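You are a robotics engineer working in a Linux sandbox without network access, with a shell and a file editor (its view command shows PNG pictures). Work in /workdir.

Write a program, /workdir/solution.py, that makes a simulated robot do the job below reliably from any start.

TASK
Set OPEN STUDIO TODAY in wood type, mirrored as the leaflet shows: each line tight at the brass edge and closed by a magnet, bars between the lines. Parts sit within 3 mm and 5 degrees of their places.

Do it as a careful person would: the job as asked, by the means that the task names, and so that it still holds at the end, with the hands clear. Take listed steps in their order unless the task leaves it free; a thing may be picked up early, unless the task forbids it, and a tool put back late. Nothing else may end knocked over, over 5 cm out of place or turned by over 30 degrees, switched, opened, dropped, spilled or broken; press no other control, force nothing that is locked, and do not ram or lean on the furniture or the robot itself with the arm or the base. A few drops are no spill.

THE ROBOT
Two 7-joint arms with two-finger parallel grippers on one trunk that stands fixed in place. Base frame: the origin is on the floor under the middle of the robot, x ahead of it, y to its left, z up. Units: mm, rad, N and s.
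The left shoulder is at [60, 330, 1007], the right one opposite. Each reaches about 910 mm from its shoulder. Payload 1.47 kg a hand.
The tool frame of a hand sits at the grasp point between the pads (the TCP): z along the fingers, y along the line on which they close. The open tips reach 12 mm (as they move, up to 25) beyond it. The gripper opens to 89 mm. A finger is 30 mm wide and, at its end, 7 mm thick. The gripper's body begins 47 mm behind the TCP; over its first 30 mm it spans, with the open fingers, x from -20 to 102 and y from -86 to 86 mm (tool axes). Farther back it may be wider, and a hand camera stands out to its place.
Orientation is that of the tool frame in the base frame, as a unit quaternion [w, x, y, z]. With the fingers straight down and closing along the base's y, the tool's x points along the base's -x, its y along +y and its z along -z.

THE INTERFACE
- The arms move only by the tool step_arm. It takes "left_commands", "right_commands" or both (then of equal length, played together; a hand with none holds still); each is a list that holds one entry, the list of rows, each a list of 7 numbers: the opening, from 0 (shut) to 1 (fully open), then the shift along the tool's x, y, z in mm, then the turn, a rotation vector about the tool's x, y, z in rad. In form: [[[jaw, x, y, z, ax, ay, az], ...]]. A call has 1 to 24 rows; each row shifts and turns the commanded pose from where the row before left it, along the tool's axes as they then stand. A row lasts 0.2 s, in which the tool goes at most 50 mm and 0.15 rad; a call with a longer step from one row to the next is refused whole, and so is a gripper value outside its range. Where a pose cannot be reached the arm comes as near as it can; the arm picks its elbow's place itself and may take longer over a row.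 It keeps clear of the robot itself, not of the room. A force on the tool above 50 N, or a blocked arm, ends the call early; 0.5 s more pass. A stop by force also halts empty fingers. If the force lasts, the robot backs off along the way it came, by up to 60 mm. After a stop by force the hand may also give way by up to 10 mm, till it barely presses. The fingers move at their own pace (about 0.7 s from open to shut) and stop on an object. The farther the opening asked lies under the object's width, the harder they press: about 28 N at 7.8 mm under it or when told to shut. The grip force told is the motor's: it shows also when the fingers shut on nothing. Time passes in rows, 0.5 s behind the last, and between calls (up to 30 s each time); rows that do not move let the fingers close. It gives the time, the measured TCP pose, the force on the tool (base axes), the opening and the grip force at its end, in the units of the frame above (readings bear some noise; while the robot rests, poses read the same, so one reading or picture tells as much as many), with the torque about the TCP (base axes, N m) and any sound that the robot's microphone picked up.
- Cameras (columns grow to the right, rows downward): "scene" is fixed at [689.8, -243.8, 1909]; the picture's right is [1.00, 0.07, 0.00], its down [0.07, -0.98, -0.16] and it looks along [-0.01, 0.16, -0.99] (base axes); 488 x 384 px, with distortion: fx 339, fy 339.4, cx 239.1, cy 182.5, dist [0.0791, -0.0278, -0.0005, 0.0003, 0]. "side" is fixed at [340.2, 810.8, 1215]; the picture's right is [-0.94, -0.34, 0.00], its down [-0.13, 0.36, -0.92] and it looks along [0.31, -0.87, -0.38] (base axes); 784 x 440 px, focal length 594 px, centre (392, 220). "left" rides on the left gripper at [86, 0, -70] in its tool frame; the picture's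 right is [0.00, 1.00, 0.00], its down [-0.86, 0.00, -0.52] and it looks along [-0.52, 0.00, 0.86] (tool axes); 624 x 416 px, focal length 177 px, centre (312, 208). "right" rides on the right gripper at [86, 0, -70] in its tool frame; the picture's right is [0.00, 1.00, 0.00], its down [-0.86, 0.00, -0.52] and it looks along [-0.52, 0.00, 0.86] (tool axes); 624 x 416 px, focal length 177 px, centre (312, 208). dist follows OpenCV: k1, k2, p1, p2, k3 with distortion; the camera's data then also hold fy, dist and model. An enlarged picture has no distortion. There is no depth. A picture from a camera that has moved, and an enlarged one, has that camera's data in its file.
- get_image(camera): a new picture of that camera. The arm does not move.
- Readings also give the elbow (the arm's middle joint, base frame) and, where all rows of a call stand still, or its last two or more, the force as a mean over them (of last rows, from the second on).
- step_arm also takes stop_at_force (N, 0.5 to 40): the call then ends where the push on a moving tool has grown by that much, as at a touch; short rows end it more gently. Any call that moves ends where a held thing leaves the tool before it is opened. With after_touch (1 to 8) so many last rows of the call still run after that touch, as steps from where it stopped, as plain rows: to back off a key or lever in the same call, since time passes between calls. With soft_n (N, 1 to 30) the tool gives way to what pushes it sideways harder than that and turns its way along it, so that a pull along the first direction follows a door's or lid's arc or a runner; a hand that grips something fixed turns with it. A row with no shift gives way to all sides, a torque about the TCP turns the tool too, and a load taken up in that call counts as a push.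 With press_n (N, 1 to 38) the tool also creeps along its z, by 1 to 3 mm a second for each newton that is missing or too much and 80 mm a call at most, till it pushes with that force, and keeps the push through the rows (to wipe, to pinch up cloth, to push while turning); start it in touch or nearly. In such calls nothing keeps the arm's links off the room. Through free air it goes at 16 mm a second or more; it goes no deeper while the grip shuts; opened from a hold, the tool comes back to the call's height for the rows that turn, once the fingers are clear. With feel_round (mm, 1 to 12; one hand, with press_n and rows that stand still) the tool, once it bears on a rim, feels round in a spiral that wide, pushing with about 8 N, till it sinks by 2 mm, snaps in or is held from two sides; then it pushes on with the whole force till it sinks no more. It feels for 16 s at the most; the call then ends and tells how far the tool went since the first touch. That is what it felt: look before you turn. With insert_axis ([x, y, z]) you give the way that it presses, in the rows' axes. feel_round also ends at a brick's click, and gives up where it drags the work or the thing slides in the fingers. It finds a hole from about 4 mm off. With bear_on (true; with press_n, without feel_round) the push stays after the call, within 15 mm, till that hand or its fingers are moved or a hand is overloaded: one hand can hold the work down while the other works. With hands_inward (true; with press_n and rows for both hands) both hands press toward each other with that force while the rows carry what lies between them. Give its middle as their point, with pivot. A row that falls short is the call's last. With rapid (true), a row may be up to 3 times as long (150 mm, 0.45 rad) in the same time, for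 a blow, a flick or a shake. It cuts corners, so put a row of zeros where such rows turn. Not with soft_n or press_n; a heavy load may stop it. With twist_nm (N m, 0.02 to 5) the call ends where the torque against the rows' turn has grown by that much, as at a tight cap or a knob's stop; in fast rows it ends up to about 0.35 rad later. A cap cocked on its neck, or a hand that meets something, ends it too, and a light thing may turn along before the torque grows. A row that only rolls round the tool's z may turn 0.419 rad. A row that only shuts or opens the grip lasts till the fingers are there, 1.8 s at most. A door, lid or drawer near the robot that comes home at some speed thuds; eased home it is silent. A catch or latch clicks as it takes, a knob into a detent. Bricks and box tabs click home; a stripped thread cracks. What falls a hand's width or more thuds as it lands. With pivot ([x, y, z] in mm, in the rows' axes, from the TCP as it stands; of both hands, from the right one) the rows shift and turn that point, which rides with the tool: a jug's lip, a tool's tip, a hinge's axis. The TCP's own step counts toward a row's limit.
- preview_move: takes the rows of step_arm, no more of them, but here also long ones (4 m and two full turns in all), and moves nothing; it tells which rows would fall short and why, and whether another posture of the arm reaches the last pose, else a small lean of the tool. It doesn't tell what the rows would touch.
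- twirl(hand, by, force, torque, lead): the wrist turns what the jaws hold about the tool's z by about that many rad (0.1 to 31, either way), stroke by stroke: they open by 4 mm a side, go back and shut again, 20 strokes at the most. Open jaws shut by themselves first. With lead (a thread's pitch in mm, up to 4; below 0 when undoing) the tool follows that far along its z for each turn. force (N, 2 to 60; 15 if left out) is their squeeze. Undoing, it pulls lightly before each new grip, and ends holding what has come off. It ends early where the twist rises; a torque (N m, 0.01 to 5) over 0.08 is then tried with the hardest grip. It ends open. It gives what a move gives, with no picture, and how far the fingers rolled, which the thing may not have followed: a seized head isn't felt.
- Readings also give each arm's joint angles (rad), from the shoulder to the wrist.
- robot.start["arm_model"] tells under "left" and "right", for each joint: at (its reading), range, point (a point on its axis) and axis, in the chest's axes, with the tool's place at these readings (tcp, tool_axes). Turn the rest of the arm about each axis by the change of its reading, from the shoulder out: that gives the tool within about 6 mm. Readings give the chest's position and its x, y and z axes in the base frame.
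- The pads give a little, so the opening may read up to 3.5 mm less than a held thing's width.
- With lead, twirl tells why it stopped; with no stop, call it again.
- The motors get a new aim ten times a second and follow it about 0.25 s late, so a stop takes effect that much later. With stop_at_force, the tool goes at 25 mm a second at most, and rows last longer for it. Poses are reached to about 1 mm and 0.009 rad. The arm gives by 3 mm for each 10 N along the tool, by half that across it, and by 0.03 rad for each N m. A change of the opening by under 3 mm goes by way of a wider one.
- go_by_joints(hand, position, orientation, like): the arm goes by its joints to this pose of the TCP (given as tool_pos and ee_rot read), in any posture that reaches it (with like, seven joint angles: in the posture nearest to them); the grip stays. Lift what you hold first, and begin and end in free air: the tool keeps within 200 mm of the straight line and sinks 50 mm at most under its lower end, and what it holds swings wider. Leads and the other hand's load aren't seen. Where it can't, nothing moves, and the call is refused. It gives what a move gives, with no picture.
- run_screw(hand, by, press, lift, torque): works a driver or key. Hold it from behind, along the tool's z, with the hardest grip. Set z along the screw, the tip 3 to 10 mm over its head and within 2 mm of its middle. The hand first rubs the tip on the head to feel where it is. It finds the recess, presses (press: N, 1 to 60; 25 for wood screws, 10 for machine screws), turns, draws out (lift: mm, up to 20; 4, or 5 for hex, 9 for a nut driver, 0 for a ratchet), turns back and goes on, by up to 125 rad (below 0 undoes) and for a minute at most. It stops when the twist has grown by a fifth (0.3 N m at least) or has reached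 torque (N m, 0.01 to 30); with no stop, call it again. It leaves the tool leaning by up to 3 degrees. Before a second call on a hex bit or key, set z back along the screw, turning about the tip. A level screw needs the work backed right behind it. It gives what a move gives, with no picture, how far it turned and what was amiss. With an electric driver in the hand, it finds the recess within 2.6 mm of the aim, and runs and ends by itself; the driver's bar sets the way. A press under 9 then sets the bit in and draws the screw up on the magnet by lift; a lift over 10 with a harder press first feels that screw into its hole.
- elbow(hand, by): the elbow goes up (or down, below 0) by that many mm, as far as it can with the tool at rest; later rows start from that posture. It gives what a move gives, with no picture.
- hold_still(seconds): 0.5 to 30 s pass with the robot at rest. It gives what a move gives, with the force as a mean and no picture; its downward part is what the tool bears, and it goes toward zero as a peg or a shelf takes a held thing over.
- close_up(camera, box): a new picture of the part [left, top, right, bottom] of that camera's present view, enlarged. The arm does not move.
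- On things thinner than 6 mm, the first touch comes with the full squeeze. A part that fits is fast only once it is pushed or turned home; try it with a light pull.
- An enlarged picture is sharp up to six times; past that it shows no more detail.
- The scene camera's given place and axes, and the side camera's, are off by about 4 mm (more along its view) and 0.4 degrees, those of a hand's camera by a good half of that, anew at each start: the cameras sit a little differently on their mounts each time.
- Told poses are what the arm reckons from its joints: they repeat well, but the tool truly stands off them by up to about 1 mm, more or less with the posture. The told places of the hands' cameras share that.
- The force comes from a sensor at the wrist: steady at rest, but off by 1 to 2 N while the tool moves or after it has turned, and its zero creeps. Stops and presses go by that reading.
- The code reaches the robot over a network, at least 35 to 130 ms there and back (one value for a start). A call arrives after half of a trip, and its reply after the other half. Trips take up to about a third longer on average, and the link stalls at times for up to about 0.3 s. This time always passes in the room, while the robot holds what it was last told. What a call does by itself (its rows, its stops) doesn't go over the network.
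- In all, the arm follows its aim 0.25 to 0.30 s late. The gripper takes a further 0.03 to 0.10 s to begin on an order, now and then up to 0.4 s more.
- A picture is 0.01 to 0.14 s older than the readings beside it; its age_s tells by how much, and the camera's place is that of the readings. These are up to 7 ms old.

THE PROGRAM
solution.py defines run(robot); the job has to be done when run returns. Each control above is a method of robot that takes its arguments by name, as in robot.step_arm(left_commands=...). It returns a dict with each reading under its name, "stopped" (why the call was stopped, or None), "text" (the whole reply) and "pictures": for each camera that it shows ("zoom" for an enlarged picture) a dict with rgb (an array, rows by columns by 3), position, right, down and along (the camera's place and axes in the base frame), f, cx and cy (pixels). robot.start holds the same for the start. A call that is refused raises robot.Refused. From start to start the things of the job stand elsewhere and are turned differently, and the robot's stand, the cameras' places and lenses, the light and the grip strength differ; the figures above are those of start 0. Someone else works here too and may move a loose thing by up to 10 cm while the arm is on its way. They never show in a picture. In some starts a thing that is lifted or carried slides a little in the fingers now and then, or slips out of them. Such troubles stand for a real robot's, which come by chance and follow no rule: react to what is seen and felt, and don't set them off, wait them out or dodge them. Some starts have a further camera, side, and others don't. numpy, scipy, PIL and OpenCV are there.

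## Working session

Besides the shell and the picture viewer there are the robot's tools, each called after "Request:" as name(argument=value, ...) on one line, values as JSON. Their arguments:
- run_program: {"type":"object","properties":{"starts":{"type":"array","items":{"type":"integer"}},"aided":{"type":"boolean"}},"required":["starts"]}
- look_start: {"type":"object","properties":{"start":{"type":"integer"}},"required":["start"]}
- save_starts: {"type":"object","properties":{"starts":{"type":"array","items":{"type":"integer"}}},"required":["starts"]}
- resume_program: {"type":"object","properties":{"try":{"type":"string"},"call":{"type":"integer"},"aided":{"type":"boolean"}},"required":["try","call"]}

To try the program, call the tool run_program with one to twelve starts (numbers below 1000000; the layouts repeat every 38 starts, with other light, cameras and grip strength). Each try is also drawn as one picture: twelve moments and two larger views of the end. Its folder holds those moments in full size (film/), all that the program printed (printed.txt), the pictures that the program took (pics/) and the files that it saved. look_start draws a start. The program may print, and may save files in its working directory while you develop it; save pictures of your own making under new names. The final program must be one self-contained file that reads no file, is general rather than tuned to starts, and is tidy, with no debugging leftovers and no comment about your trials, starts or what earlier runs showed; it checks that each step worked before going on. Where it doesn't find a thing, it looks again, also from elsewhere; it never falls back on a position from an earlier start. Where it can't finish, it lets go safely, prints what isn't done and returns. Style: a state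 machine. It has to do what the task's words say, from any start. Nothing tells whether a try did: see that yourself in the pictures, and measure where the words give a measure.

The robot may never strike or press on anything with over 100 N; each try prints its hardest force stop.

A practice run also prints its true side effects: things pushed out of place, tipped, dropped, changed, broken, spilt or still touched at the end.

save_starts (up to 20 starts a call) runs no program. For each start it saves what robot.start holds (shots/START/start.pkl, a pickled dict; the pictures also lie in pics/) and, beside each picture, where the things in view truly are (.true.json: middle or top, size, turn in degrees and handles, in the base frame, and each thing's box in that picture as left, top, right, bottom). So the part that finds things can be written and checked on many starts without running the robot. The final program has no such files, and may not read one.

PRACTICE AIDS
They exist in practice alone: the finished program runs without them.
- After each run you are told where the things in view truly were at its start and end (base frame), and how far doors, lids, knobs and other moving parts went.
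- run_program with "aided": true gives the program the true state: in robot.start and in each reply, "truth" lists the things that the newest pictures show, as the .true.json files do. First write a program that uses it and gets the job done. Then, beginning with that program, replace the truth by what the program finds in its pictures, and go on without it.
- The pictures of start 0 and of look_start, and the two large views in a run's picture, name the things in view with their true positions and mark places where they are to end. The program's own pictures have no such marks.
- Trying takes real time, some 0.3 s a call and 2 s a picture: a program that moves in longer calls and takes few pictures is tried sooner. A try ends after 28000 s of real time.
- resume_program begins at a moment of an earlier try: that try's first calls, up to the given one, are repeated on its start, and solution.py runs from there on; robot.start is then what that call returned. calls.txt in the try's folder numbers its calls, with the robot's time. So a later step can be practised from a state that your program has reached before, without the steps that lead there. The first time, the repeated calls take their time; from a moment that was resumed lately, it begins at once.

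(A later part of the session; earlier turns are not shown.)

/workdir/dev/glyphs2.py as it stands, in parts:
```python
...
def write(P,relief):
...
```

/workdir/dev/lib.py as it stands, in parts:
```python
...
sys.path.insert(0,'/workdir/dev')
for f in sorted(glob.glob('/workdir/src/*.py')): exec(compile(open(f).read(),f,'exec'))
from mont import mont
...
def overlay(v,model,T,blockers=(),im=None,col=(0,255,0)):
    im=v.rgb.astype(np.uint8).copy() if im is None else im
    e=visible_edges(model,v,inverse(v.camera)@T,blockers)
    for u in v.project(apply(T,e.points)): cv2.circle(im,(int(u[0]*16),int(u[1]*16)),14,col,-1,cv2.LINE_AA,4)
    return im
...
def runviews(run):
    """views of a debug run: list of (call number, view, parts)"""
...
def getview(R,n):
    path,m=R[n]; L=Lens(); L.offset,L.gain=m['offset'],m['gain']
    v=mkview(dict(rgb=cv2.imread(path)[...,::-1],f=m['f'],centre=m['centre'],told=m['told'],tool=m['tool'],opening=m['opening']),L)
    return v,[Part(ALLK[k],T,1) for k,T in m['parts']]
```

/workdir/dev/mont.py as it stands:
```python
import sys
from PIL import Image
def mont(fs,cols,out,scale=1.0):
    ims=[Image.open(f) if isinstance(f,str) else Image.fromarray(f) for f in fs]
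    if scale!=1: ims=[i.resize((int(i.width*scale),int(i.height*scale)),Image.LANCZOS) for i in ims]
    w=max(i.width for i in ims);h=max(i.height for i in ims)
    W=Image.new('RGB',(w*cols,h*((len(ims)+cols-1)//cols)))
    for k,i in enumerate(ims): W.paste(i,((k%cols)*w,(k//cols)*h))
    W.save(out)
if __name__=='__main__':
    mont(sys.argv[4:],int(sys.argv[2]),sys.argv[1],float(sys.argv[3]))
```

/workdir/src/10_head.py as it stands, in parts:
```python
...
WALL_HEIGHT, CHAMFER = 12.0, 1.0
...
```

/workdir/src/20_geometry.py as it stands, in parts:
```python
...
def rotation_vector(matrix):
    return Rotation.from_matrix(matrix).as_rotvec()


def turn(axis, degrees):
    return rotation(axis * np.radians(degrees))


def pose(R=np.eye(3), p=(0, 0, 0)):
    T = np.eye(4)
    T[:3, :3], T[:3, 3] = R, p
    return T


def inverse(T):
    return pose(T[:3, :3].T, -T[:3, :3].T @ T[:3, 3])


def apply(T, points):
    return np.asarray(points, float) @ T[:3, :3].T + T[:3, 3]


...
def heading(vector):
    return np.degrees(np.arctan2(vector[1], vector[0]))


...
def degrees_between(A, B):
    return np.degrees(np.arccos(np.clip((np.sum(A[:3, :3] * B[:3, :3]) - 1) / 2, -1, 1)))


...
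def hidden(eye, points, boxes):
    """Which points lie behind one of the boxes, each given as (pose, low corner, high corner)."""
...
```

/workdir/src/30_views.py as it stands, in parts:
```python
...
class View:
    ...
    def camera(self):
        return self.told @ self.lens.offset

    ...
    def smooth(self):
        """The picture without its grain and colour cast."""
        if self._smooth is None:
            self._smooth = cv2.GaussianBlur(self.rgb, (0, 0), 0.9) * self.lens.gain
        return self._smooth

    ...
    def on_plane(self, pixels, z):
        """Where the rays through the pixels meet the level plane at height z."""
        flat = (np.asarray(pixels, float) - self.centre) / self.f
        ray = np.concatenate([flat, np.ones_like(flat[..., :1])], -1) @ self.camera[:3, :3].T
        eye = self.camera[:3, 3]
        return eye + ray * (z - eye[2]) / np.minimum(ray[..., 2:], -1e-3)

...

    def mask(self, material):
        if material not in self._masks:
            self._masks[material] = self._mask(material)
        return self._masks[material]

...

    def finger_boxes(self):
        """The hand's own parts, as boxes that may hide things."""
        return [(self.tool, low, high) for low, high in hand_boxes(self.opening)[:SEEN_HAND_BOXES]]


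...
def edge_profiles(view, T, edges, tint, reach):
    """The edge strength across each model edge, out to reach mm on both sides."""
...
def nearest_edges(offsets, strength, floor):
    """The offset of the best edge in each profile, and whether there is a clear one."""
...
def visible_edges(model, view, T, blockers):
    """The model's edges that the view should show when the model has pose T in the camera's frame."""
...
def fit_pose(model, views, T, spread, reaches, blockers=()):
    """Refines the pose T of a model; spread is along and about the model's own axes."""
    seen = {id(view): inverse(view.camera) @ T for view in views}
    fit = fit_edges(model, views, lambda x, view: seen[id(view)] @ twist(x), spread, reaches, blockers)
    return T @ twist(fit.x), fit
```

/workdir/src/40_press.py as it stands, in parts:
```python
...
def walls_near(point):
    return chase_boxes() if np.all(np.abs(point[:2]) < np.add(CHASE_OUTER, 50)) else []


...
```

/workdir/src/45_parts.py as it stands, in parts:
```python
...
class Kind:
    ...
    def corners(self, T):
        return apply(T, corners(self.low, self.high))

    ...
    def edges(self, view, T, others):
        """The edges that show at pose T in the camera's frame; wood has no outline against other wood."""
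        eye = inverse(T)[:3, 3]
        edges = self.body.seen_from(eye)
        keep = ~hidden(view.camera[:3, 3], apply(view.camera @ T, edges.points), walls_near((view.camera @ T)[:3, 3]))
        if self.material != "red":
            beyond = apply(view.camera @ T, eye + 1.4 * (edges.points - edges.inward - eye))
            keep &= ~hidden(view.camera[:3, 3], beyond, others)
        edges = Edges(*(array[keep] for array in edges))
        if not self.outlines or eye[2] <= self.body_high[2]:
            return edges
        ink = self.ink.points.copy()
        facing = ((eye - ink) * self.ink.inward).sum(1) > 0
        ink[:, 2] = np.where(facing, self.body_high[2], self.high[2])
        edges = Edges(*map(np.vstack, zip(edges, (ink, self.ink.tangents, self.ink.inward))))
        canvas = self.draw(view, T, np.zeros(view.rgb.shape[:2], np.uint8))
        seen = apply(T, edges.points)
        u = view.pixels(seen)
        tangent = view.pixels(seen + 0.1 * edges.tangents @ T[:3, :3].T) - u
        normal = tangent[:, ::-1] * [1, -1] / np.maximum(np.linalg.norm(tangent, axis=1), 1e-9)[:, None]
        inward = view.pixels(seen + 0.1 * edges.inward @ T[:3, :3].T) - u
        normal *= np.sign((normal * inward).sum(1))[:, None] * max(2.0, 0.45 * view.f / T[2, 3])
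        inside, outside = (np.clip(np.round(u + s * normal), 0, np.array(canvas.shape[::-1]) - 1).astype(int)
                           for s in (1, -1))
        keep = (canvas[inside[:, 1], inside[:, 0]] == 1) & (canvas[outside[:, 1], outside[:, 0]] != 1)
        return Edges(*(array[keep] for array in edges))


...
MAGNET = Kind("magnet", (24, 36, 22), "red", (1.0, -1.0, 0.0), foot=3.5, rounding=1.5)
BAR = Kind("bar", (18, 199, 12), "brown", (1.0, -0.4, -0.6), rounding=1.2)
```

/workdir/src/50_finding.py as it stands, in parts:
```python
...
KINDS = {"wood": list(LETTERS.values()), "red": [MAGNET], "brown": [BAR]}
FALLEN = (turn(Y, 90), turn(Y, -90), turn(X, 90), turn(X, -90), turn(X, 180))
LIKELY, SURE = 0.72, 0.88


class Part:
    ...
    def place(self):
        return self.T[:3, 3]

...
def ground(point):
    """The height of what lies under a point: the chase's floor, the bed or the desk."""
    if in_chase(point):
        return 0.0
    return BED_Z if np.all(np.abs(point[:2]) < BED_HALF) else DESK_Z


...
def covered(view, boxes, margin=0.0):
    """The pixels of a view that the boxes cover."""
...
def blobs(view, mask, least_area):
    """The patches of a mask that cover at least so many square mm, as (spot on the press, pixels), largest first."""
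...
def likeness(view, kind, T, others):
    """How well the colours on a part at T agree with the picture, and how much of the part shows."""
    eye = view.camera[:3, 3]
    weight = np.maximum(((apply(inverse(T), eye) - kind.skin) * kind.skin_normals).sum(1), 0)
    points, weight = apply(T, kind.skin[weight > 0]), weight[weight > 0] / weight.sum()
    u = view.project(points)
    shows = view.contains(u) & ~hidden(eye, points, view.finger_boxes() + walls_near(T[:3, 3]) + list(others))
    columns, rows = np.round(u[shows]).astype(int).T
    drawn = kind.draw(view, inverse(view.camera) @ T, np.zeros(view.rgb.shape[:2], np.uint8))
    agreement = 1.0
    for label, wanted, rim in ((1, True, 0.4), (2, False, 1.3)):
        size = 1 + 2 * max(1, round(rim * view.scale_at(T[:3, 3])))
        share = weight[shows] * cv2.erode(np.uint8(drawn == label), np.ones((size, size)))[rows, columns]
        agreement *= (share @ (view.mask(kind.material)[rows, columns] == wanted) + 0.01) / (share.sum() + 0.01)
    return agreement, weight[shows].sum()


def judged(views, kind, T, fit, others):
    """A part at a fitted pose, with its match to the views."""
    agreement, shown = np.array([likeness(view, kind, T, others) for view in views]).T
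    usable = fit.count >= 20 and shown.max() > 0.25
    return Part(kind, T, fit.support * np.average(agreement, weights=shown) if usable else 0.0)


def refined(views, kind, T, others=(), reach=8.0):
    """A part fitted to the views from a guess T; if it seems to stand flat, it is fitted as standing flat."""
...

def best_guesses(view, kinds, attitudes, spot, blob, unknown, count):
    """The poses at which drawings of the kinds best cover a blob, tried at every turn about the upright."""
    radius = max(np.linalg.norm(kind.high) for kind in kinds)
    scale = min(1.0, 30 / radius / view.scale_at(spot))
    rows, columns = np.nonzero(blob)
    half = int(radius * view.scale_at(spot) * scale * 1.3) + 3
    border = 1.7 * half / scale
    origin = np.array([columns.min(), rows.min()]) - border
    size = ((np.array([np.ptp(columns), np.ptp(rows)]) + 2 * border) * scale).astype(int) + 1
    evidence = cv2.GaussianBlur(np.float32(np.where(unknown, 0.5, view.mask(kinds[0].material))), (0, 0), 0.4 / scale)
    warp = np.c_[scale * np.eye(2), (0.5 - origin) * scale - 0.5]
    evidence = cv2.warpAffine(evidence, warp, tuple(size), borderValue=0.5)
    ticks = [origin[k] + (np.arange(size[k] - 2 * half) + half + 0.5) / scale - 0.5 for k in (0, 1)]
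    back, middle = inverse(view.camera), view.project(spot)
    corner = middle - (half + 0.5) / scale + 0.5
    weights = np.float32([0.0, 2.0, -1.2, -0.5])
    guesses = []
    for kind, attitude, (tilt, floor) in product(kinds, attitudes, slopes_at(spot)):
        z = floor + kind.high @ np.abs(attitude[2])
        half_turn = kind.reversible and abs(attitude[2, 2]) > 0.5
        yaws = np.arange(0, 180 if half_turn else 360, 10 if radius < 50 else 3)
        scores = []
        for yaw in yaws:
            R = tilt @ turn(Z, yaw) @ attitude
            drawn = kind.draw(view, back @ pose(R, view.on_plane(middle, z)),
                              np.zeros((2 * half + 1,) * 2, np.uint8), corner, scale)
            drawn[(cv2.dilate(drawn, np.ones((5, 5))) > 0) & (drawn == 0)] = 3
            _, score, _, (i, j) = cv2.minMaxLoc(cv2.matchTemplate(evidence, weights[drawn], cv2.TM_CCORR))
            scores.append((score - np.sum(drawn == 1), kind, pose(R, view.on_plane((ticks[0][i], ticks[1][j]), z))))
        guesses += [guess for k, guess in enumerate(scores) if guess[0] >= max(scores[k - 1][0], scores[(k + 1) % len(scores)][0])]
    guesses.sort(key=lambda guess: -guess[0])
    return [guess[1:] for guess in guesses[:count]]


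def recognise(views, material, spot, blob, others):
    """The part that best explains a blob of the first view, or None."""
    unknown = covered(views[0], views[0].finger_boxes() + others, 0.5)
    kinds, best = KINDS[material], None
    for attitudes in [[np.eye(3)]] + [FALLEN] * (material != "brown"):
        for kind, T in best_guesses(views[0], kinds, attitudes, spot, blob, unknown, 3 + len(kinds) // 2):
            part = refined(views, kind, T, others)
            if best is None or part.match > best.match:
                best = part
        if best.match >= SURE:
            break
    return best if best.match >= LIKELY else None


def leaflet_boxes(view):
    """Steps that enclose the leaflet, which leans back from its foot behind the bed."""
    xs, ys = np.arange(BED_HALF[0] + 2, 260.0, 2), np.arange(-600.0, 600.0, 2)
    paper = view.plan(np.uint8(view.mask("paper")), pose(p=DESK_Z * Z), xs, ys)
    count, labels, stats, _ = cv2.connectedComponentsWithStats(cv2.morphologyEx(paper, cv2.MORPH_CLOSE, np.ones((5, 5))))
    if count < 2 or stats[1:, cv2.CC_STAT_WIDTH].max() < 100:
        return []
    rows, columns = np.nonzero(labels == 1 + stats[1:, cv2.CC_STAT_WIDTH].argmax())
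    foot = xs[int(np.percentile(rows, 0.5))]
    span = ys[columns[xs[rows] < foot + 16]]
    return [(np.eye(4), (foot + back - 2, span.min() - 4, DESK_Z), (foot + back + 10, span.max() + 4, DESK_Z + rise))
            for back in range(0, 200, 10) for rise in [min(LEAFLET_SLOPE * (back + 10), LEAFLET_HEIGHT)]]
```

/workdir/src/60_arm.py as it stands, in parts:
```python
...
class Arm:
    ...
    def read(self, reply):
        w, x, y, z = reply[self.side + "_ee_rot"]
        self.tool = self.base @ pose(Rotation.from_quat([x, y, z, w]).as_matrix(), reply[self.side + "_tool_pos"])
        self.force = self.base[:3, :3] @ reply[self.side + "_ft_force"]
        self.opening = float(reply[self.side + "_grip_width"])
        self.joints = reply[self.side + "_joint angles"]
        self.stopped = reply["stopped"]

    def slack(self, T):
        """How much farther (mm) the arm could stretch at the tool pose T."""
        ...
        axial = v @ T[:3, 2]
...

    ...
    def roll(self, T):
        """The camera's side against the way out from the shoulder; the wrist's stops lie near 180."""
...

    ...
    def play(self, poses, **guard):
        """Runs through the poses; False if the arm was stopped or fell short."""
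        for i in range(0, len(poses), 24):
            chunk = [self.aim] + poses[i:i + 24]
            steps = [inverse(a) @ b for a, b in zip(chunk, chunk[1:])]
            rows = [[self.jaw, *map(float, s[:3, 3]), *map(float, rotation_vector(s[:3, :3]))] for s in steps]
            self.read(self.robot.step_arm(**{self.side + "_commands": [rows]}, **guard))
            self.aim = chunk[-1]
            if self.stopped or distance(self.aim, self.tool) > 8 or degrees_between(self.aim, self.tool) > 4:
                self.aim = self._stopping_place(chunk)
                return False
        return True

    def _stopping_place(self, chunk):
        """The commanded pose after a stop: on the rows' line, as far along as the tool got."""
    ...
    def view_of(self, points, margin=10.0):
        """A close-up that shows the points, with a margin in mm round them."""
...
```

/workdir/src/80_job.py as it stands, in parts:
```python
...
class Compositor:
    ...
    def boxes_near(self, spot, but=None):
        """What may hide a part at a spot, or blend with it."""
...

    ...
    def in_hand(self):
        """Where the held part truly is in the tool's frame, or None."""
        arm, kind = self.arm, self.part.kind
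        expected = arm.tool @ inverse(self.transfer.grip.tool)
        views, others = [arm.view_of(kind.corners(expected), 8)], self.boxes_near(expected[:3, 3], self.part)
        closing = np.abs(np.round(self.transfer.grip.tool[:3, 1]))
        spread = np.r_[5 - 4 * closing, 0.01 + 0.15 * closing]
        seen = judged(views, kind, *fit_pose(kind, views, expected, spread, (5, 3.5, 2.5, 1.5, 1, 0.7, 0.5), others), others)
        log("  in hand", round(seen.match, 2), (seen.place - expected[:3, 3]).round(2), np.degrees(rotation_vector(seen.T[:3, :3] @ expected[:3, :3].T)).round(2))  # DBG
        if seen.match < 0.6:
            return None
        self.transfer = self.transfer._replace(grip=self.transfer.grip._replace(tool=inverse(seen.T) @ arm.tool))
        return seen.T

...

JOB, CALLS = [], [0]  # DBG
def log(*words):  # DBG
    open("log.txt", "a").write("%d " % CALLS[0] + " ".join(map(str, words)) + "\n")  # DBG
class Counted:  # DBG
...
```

View /workdir/pics/a.png

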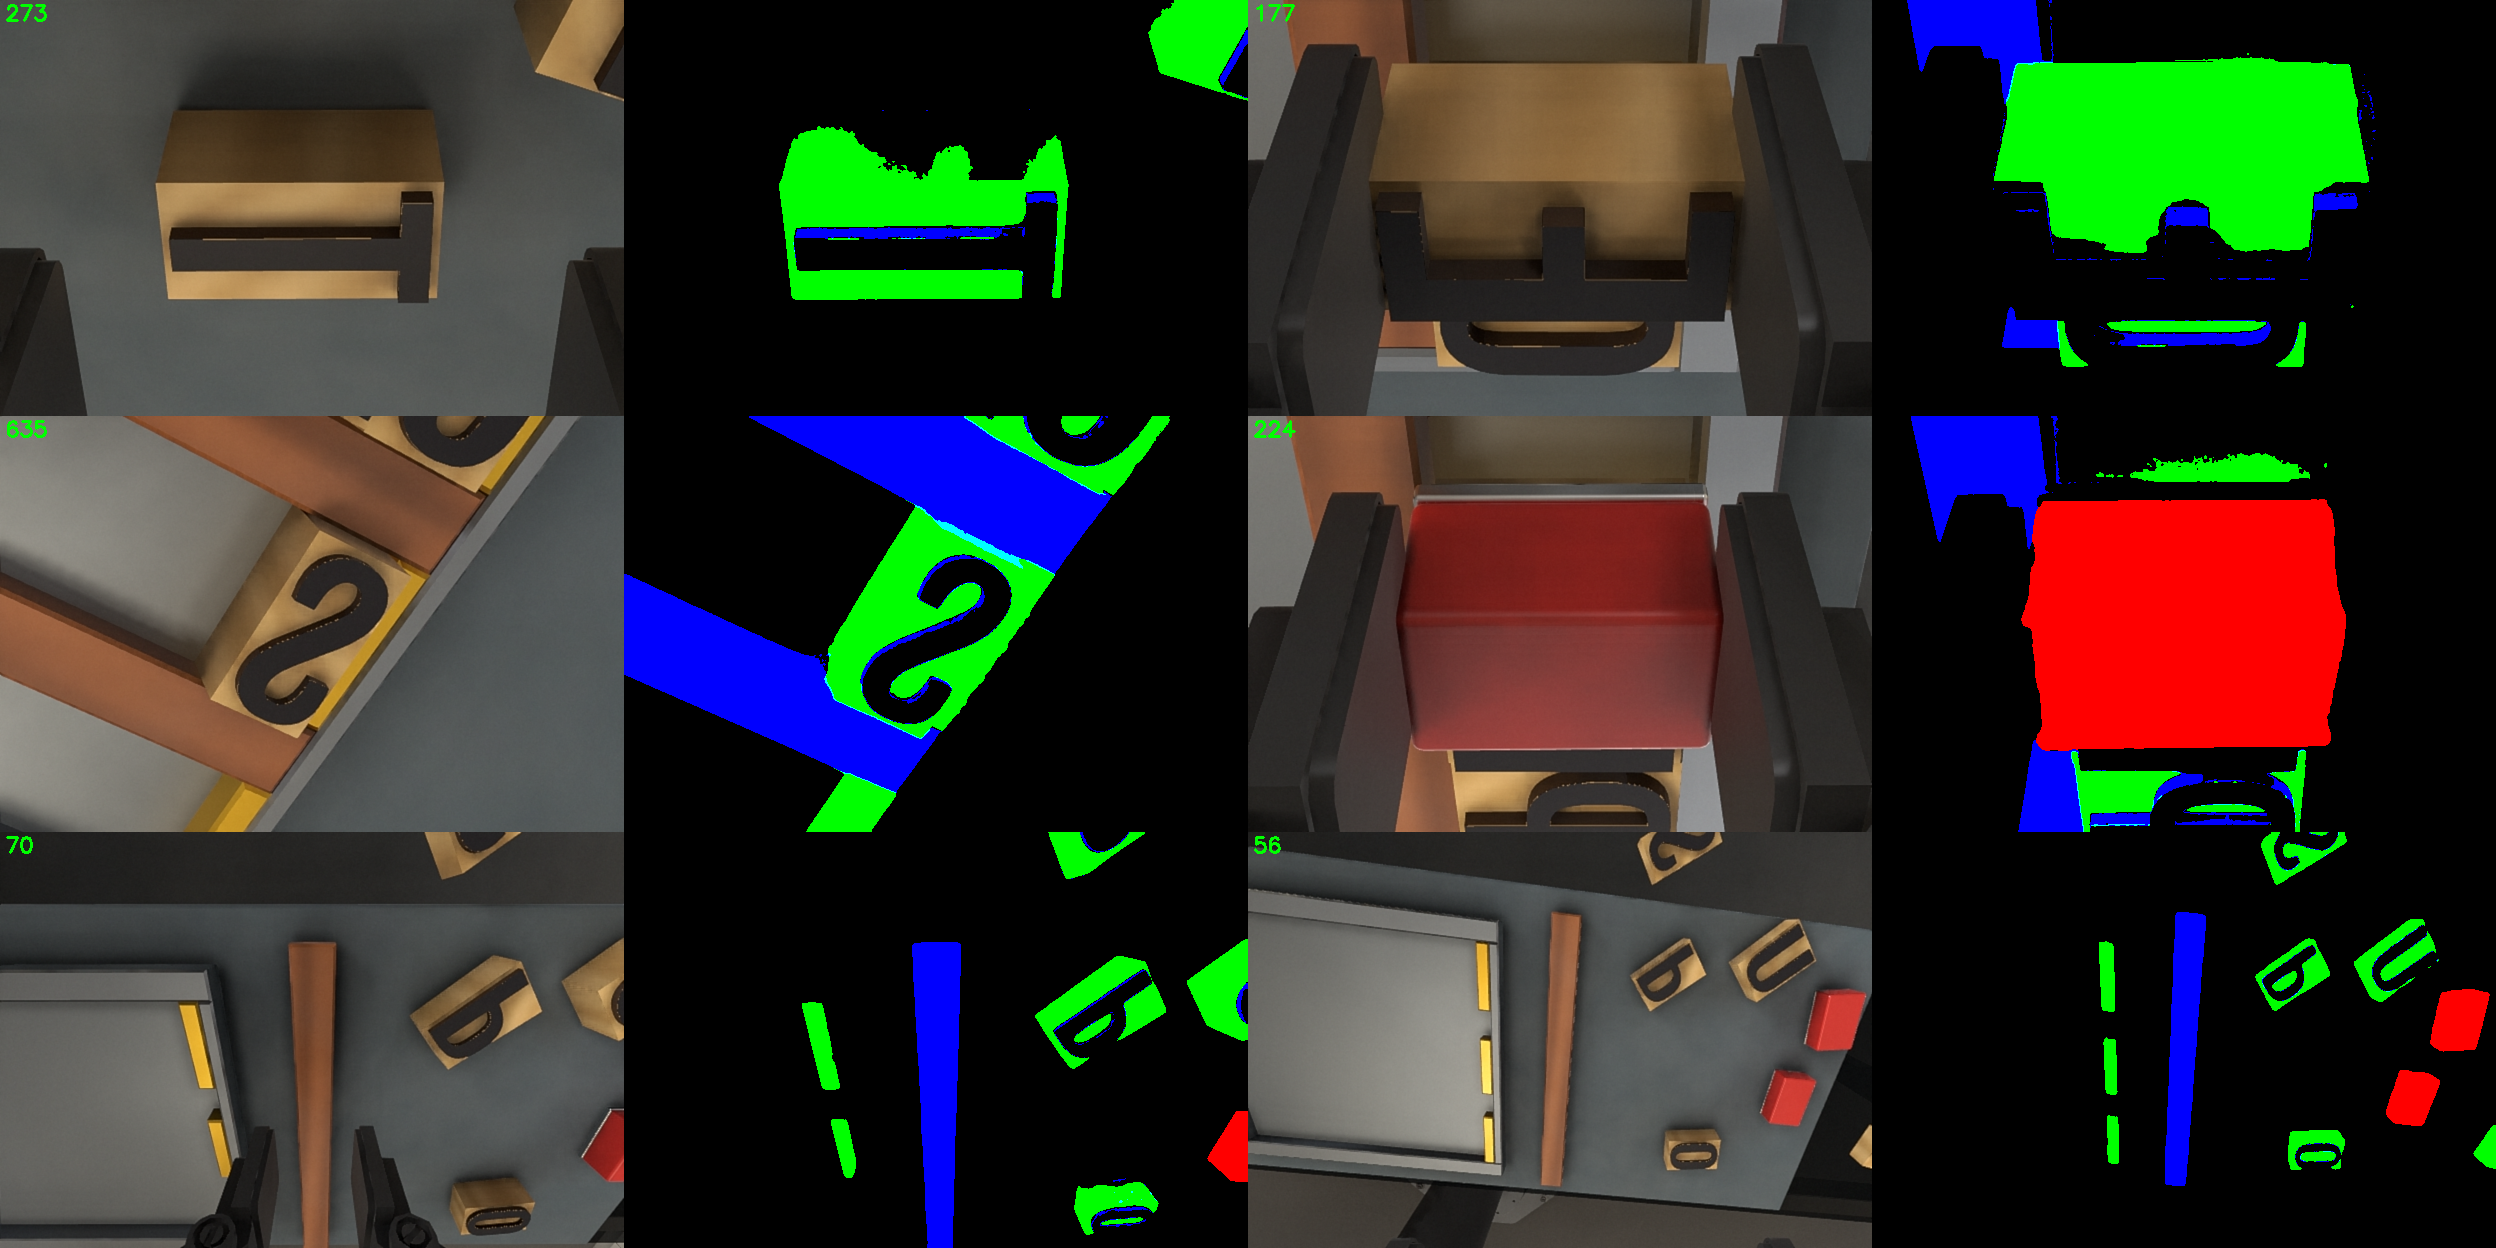

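```bash
cd /workdir && ls runs/014_start8 runs/014_start8/film | head -30; cat > dev/t3.py <<'E'
exec(open('dev/lib.py').read())
R=runviews(14)
v,parts=getview(R,273)
for u in [(330,115),(380,130),(300,150),(300,232),(300,250),(300,90),(415,197),(40,330),(300,210)]: print(u,v.smooth[u[1],u[0]].round())
v,parts=getview(R,177)
for u in [(250,250),(320,215),(180,255),(150,198),(320,290),(70,20),(300,30),(100,180)]: print(u,v.smooth[u[1],u[0]].round())
ims=[]
for n in (224,242):
    v,parts=getview(R,n)
    # expected: grip
    for lean in (5,0):
      for s in (1,-1):
        pass
    vv,pp=getview(R,n-1)
    T=[p for p in pp if p.kind is MAGNET and p.place[2]>25][0].T
    for rot in (0.16,0.02):
        closing=np.array([0,1,0]); spread=np.r_[5-4*closing,0.01+rot*closing]
        T2,fit=fit_pose(MAGNET,[v],T,spread,(5,3.5,2.5,1.5,1,.7,.5))
        print(n,rot,fit.x[:3],np.degrees(fit.x[3:]),fit.support,likeness(v,MAGNET,T2,[]))
        ims.append(overlay(v,MAGNET,T2))
mont(ims,2,'pics/a.png')
E
python dev/t3.py
```

```text
runs/014_start8:
calls.txt
film
film.png
log.txt
pics
printed.txt
solution.py
views.pkl

runs/014_start8/film:
00_0s.png
01_41s.png
02_83s.png
03_125s.png
04_180s.png
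05_252s.png
06_399s.png
07_562s.png
08_745s.png
09_884s.png
10_1038s.png
11_1205s.png
(330, 115) [56. 41. 24.]
(380, 130) [58. 40. 22.]
(300, 150) [64. 46. 25.]
(300, 232) [29. 18.  9.]
(300, 250) [51. 47. 45.]
(300, 90) [33. 32. 31.]
(415, 197) [30. 19. 10.]
(40, 330) [38. 35. 34.]
(300, 210) [165. 130.  88.]
(250, 250) [73. 55. 35.]
(320, 215) [44. 32. 24.]
(180, 255) [34. 28. 21.]
(150, 198) [34. 25. 21.]
(320, 290) [35. 33. 34.]
(70, 20) [131.  80.  53.]
(300, 30) [83. 71. 56.]
(100, 180) [53. 47. 42.]
224 0.16 [ 1.326  0.301 -0.867] [-0.124 -9.376  0.02 ] 0.7191011235955056 (np.float64(0.8745547448738896), np.float64(0.9999999999999998))
224 0.02 [-0.789  1.155  1.014] [-0.2    0.005 -0.008] 0.7195121951219512 (np.float64(0.936586845347917), np.float64(0.9440841240732551))
242 0.16 [-0.744  0.452 -0.264] [ 0.083 -7.225 -0.238] 0.7727272727272727 (np.float64(0.9221657765437756), np.float64(1.0))
242 0.02 [-1.464  0.807  0.512] [ 0.057 -0.363 -0.224] 0.7411764705882353 (np.float64(0.8650269483688009), np.float64(1.0))
```

View /workdir/pics/a.png

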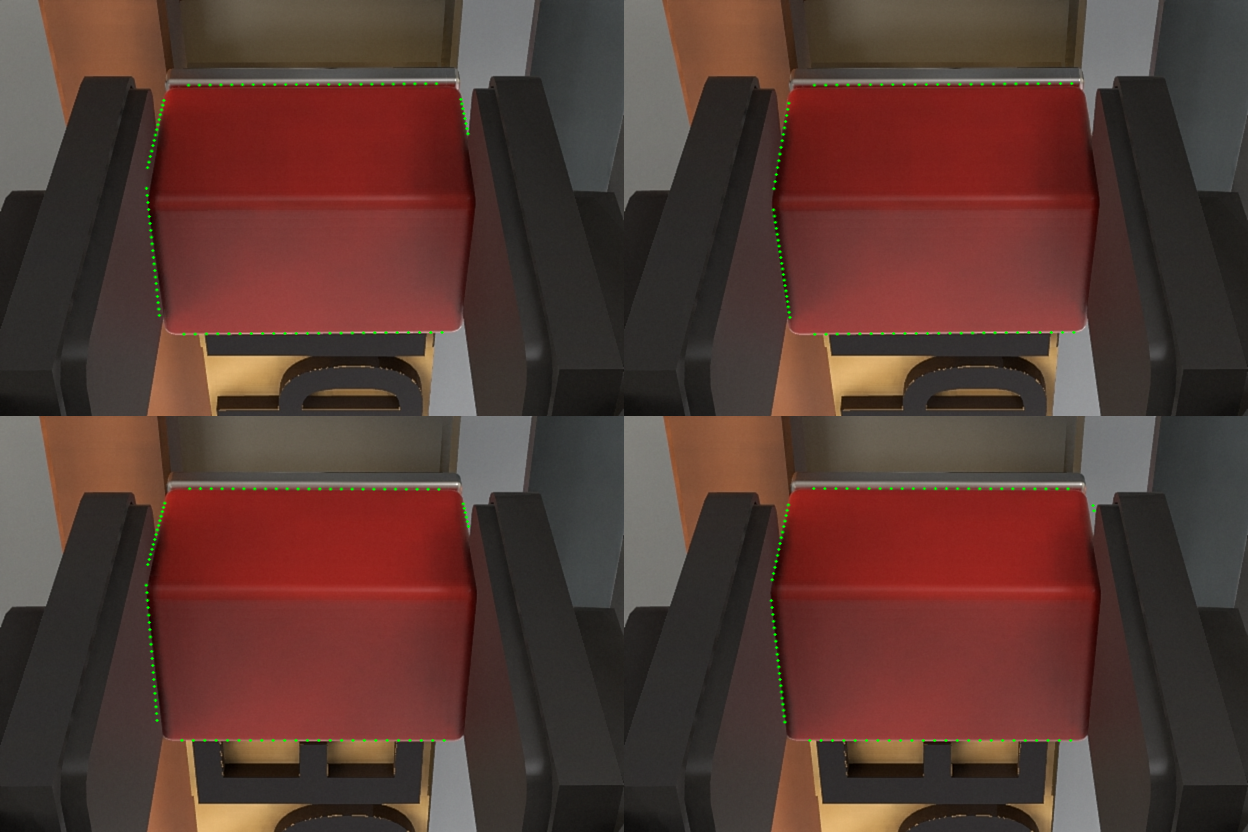

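```bash
cd /workdir && ls -l --time-style=full-iso runs/014_start8/pics/*.png | awk '{print $7,$9}' | sort | awk 'NR%25==1' | cut -c1-60; ls runs/014_start8/pics/*.png | wc -l; sed -n '68p;110p;128p;148p;271p' runs/014_start8/calls.txt; du -sh runs; df -h . | tail -1
```

```text
00:00:00.000000000 runs/014_start8/pics/000_left.png
00:00:00.000000000 runs/014_start8/pics/066_zoom.png
00:00:00.000000000 runs/014_start8/pics/124_zoom.png
00:00:00.000000000 runs/014_start8/pics/260_zoom.png
00:00:00.000000000 runs/014_start8/pics/335_zoom.png
00:00:00.000000000 runs/014_start8/pics/377_zoom.png
00:00:00.000000000 runs/014_start8/pics/418_left.png
00:00:00.000000000 runs/014_start8/pics/457_zoom.png
00:00:00.000000000 runs/014_start8/pics/496_zoom.png
00:00:00.000000000 runs/014_start8/pics/535_zoom.png
00:00:00.000000000 runs/014_start8/pics/573_zoom.png
00:00:00.000000000 runs/014_start8/pics/612_zoom.png
00:00:00.000000000 runs/014_start8/pics/650_zoom.png
00:00:00.000000000 runs/014_start8/pics/690_zoom.png
328
68 122.6 s close_up
110 179.9 s close_up
128 207.5 s close_up
148 238.7 s close_up
271 441.1 s close_up
409M	runs
/dev/vda        252G  2.1G   80G   3% /
```

```bash
cd /workdir && cat > dev/ed.py <<'E'
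import glob
def sub(a,b):
    fs=[f for f in glob.glob('/workdir/src/*.py') if a in open(f).read()]
    assert len(fs)==1,(a,fs)
    s=open(fs[0]).read(); assert s.count(a)==1,(a,s.count(a)); open(fs[0],'w').write(s.replace(a,b))
def between(a,b,new):
    fs=[f for f in glob.glob('/workdir/src/*.py') if a in open(f).read()]
    assert len(fs)==1,(a,fs)
    s=open(fs[0]).read(); assert s.count(a)==1,(a,s.count(a)); i=s.index(a); j=s.index(b,i+len(a)) if b else len(s); open(fs[0],'w').write(s[:i]+new+s[j:])
E
python - <<'E'
exec(open('dev/ed.py').read())
between('    def mask(self, material):','    def finger_boxes','''    def mask(self, material, shade=1.0):
        """The pixels that have a material's colour; with shade under 1, also in deep shadow."""
        if (material, shade) not in self._masks:
            self._masks[material, shade] = self._mask(material, shade)
        return self._masks[material, shade]

    def _mask(self, material, shade):
        r, g, b = np.moveaxis(self.smooth, -1, 0)
        warm = r - b
        hue = (g - b) / np.maximum(warm, 1)
        rich = warm / np.maximum(r, 1)
        if material == "red":
            return (r - g > 40 * shade) & (rich > 0.42 * shade ** 0.3) & (hue < 0.17)
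        if material == "brown":
            return (warm > 18 * shade) & (rich > 0.36) & (hue >= 0.17) & (hue < 0.48)
        if material == "brass":
            return (warm > 40) & (rich > 0.62) & (hue > 0.6)
        if material == "paper":
            return (np.minimum(r, b) > 110) & (np.abs(rich) < 0.25)
        glaring = (self.rgb[..., 0] > 235) & (warm > 22) & (hue > 0.5)
        return (warm > 28 * shade) & (r > 58 * shade) & (rich > 0.3) & (hue >= 0.41 * shade ** 0.2) & (hue < 1.1) | glaring

''')
sub('''    for label, wanted, rim in ((1, True, 0.4), (2, False, 1.3)):''','''    for label, agreeing, rim in ((1, view.mask(kind.material, DEEP_SHADE), 0.4), (2, ~view.mask(kind.material), 1.3)):''')
sub('''(share @ (view.mask(kind.material)[rows, columns] == wanted) + 0.01)''','''(share @ agreeing[rows, columns] + 0.01)''')
sub('''LIKELY, SURE = 0.72, 0.88''','''LIKELY, SURE = 0.72, 0.88
DEEP_SHADE = 0.4''')
sub('''    evidence = cv2.GaussianBlur(np.float32(np.where(unknown, 0.5, view.mask(kinds[0].material))), (0, 0), 0.4 / scale)
''','''    evidence = 0.5 * view.mask(kinds[0].material) + 0.5 * view.mask(kinds[0].material, 0.6)
    evidence = cv2.GaussianBlur(np.float32(np.where(unknown, 0.5, evidence)), (0, 0), 0.4 / scale)
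''')
sub('''        yaws = np.arange(0, 180 if half_turn else 360, 10 if radius < 50 else 3)
        scores = []
        for yaw in yaws:''','''        scores = []
        for yaw in range(0, 180 if half_turn else 360, 10):''')
sub('''        guesses += [guess for k, guess in enumerate(scores) if guess[0] >= max(scores[k - 1][0], scores[(k + 1) % len(scores)][0])]''',
'''        guesses += [guess for k, guess in enumerate(scores)
                    if guess[0] >= max(scores[k - 1][0], scores[k + 1 - len(scores)][0])]''')
between('def recognise(','def leaflet_boxes','''def bar_guesses(view, spot, blob):
    """Poses of a bar along a blob, flush with either of its ends, lying on the ground or on the chase's walls."""
    pixels = np.argwhere(blob)[::3, ::-1]
    for z in [ground(spot) + BAR.high[2]] + [WALL_HEIGHT + BAR.high[2]] * bool(walls_near(spot)):
        points = view.on_plane(pixels, z)
        middle = points.mean(0)
        way = np.linalg.eigh(np.cov(points.T))[1][:, 2]
        first, last = np.percentile((points - middle) @ way, (0.2, 99.8))
        for shift in ((first + last) / 2, first + BAR.high[1], last - BAR.high[1]):
            yield BAR, pose(turn(Z, heading(way) + 90), middle + shift * way)


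def recognise(views, material, spot, blob, others):
    """The part that best explains a blob of the first view, or None."""
    unknown = covered(views[0], views[0].finger_boxes() + others, 0.5)
    kinds, best = KINDS[material], None
    rounds = [bar_guesses(views[0], spot, blob)] if material == "brown" else (
        best_guesses(views[0], kinds, attitudes, spot, blob, unknown, 3 + len(kinds) // 2)
        for attitudes in ([np.eye(3)], FALLEN))
    for guesses in rounds:
        for kind, T in guesses:
            part = refined(views, kind, T, others)
            if best is None or part.match > best.match:
                best = part
        if best.match >= SURE:
            break
    return best if best.match >= LIKELY else None


''')
sub('''            keep &= ~hidden(view.camera[:3, 3], beyond, others)''','''            keep &= ~hidden(view.camera[:3, 3], beyond, list(others) + walls[5::2])''')
sub('''        keep = ~hidden(view.camera[:3, 3], apply(view.camera @ T, edges.points), walls_near((view.camera @ T)[:3, 3]))
''','''        walls = walls_near((view.camera @ T)[:3, 3])
        keep = ~hidden(view.camera[:3, 3], apply(view.camera @ T, edges.points), walls)
''')
sub('wood has no outline against other wood."""','wood has no outline against wood or brass."""')
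between('''        views, others = [arm.view_of(kind.corners(expected), 8)]''','''        log("  in hand"''','''        view, others = arm.view_of(kind.corners(expected), 8), self.boxes_near(expected[:3, 3], self.part)
        seen = held_part(view, kind, expected, others)
''')
sub('''def best_guesses(''','''def held_part(view, kind, T, others):
    """A part fitted between the fingers from a guess T; it counts as swung in them only if that fits clearly better."""
    view.opening += 5
    closing = np.abs(np.round(view.tool[:3, 1] @ T[:3, :3]))
    fits = [fit_pose(kind, [view], T, np.r_[5 - 4 * closing, 0.01 + swing * closing], (5, 3.5, 2.5, 1.5, 1, 0.7, 0.5), others)
            for swing in (0.004, 0.15)]
    firm, swung = (judged([view], kind, *fit, others) for fit in fits)
    return swung if swung.match > firm.match + 0.06 else firm


def best_guesses(''')
sub('''                self.aim = self._stopping_place(chunk)
''','''                log("  halt:", self.stopped, (self.tool - self.aim)[:3, 3].round(1), round(degrees_between(self.aim, self.tool), 1), self.joints, round(self.slack(self.aim)), round(self.roll(self.aim))) if "stop_at_force" not in guard or "force" not in str(self.stopped) else 0  # DBG
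                self.aim = self._stopping_place(chunk)
''')
sub('''"%d " % CALLS[0]''','''"%d %4.0f " % (CALLS[0], __import__("time").time() - CALLS[1])''')
sub('JOB, CALLS = [], [0]','JOB, CALLS = [], [0, __import__("time").time()]')
E
cat > dev/t3.py <<'E'
exec(open('dev/lib.py').read())
R=runviews(14)
def near(parts,p): return [q.box for q in parts if q is not p and np.linalg.norm(q.place-p.place)<45+p.kind.high.max()+q.kind.high.max()]
for n,spot in ((273,(16,233)),(166,(-42,252)),(170,(-42,255)),(635,(0,-81)),(193,(58,-33)),(213,(58,-9)),(70,(24,-147)),(78,(13,-147))):
    v,parts=getview(R,n); p=min(parts,key=lambda p:np.linalg.norm(p.place[:2]-spot))
    s=refined([v],p.kind,p.T,near(parts,p)); print(n,s,s.place,round(s.match,2),likeness(v,p.kind,s.T,near(parts,p)))
for n in (85,102,119,139,177,184,204,224,242,261):
    v,parts=getview(R,n); vv,pp=getview(R,n-1); p=max(pp,key=lambda p:p.place[2])
    s=held_part(v,p.kind,p.T,near(pp,p)); print(n,s,(s.place-p.place),np.degrees(rotation_vector(s.T[:3,:3]@p.T[:3,:3].T)),round(s.match,2),likeness(v,p.kind,s.T,near(pp,p)))
for n in (42,56,68,70,75):
    v,parts=getview(R,n)
    for spot,blob in blobs(v,v.mask('brown'),900):
        print(n,[(str(q),q.place[2].round(1),round(q.match,2)) for k,T in bar_guesses(v,spot,blob) for q in [refined([v],k,T)]])
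E
python dev/t3.py
```

```text
273 T at (14, 234) [ 13.785 233.541   7.494] 0.92 (np.float64(0.9158977161873136), np.float64(1.0))
166 E at (-43, 255) [-43.406 255.085   7.493] 0.96 (np.float64(0.9877601071659028), np.float64(0.9640092520396046))
170 E at (-46, 255) [-45.854 254.682   7.502] 0.99 (np.float64(1.0), np.float64(0.995578672241423))
635 S at (-1, -81) [ -0.725 -80.783  11.5  ] 0.83 (np.float64(0.9999999999999998), np.float64(0.9941021378028593))
193 E at (59, -33) [ 58.513 -33.164  11.503] 0.71 (np.float64(0.9999999999999997), np.float64(1.0000000000000002))
213 N at (58, -10) [58.307 -9.778 11.501] 0.73 (np.float64(0.9374023961187306), np.float64(1.0))
70 bar at (25, -147) [  24.588 -147.221    1.998] 0.59 (np.float64(0.8585572842998587), np.float64(1.0))
78 bar at (-0, -147) [  -0.336 -146.747    0.452] 0.96 (np.float64(1.0), np.float64(0.9999999999999998))
85 bar at (29, -1) [ 0.484 -0.198  1.835] [ 0.027 -0.025 -0.076] 0.8 (np.float64(0.9393816932713681), np.float64(0.9999999999999998))
102 bar at (-30, -1) [ 0.592 -0.266 -0.576] [-0.126 -0.115 -0.032] 0.83 (np.float64(0.92422711658921), np.float64(0.9999999999999998))
119 O at (58, -74) [-0.308  1.352  0.424] [ 0.693 -0.018 -0.111] 0.87 (np.float64(1.0), np.float64(1.0000000000000002))
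139 P at (60, -50) [0.721 0.71  1.021] [ 0.477 -0.343 -0.108] 0.87 (np.float64(1.0000000000000004), np.float64(1.0))
177 E at (59, -29) [0.58  0.848 1.08 ] [-0.313 -0.343  0.034] 0.64 (np.float64(1.0000000000000007), np.float64(1.0))
184 E at (58, -31) [-0.161 -0.442 -0.066] [ 0.202 -0.808 -0.503] 0.59 (np.float64(0.9999999999999994), np.float64(1.0))
204 N at (59, -8) [ 0.346 -2.322 -1.89 ] [-1.055  0.036  0.003] 0.83 (np.float64(0.9999999999999994), np.float64(1.0000000000000002))
224 magnet at (59, 19) [ 0.28  -1.315 -0.852] [-9.268  0.175  0.102] 0.6 (np.float64(0.9802421509761393), np.float64(1.0000000000000002))
242 magnet at (59, 21) [ 0.331  0.716 -0.304] [-9.666 -0.248 -0.127] 0.65 (np.float64(0.9935115195714574), np.float64(0.9999999999999998))
261 S at (1, -76) [0.439 0.228 1.645] [0.656 0.061 0.187] 0.87 (np.float64(0.9856345579345659), np.float64(1.0000000000000004))
42 [('bar at (1, 147)', np.float64(2.0), np.float64(0.91)), ('bar at (1, 147)', np.float64(2.0), np.float64(0.91)), ('bar at (1, 147)', np.float64(2.0), np.float64(0.9)), ('bar at (1, 147)', np.float64(2.0), np.float64(0.9)), ('bar at (-5, 147)', np.float64(2.0), np.float64(0.73)), ('bar at (5, 147)', np.float64(2.0), np.float64(0.71))]
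56 [('bar at (0, -147)', np.float64(2.0), np.float64(0.93)), ('bar at (0, -147)', np.float64(2.0), np.float64(0.93)), ('bar at (0, -147)', np.float64(2.0), np.float64(0.94)), ('bar at (0, -147)', np.float64(2.0), np.float64(0.93)), ('bar at (0, -148)', np.float64(17.2), np.float64(0.75)), ('bar at (0, -147)', np.float64(2.0), np.float64(0.93))]
68 [('bar at (-0, -147)', np.float64(0.6), np.float64(0.98)), ('bar at (0, -147)', np.float64(0.4), np.float64(0.97)), ('bar at (-0, -147)', np.float64(0.6), np.float64(0.97)), ('bar at (0, -147)', np.float64(0.4), np.float64(0.97)), ('bar at (0, -147)', np.float64(0.5), np.float64(0.97)), ('bar at (1, -147)', np.float64(2.0), np.float64(0.8))]
70 [('bar at (-0, -147)', np.float64(2.0), np.float64(1.0)), ('bar at (-0, -147)', np.float64(2.0), np.float64(1.0)), ('bar at (-0, -147)', np.float64(2.0), np.float64(1.0)), ('bar at (13, -147)', np.float64(2.0), np.float64(0.67)), ('bar at (-0, -147)', np.float64(2.0), np.float64(1.0)), ('bar at (24, -147)', np.float64(2.0), np.float64(0.59))]
75 [('bar at (0, -147)', np.float64(2.0), np.float64(1.0)), ('bar at (0, -147)', np.float64(2.0), np.float64(1.0)), ('bar at (0, -147)', np.float64(2.0), np.float64(1.0)), ('bar at (2, -147)', np.float64(10.6), np.float64(0.99)), ('bar at (-12, -147)', np.float64(16.3), np.float64(0.65)), ('bar at (3, -147)', np.float64(12.5), np.float64(0.98))]
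```

```bash
cd /workdir && cat >> dev/lib.py <<'E'
def near(parts,p): return [q.box for q in parts if q is not p and np.linalg.norm(q.place-p.place)<45+p.kind.high.max()+q.kind.high.max()]
def diag(v,kind,T,others=(),gamma=.7):
    im=(255*(v.rgb/255)**gamma).astype(np.uint8).copy(); Tc=inverse(v.camera)@T
    e=visible_edges(kind,v,Tc,others)
    u,n,sc,off,st=edge_profiles(v,Tc,e,kind.tint,0.7); o,clear=nearest_edges(off,st,kind.edge_floor)
    close=clear&(np.abs(o)<np.maximum(.45*sc,1.2))
    for a,c,k in zip(u,close,clear): cv2.circle(im,(int(a[0]*16),int(a[1]*16)),22,(0,255,0) if c else (255,255,0) if k else (255,0,255),-1,cv2.LINE_AA,4)
    return im
E
cat > dev/t3.py <<'E'
exec(open('dev/lib.py').read())
R=runviews(14); ims=[]
for n,spot in ((193,(58,-33)),(213,(58,-9))):
    v,parts=getview(R,n); p=min(parts,key=lambda p:np.linalg.norm(p.place[:2]-spot))
    s=refined([v],p.kind,p.T,near(parts,p)); ims.append(diag(v,p.kind,s.T,near(parts,p)))
for n in (177,224):
    v,parts=getview(R,n); vv,pp=getview(R,n-1); p=max(pp,key=lambda p:p.place[2])
    s=held_part(v,p.kind,p.T,near(pp,p)); ims.append(diag(v,p.kind,s.T,near(pp,p)))
mont(ims,2,'pics/a.png')
E
python dev/t3.py
```

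```text
(no output)
```

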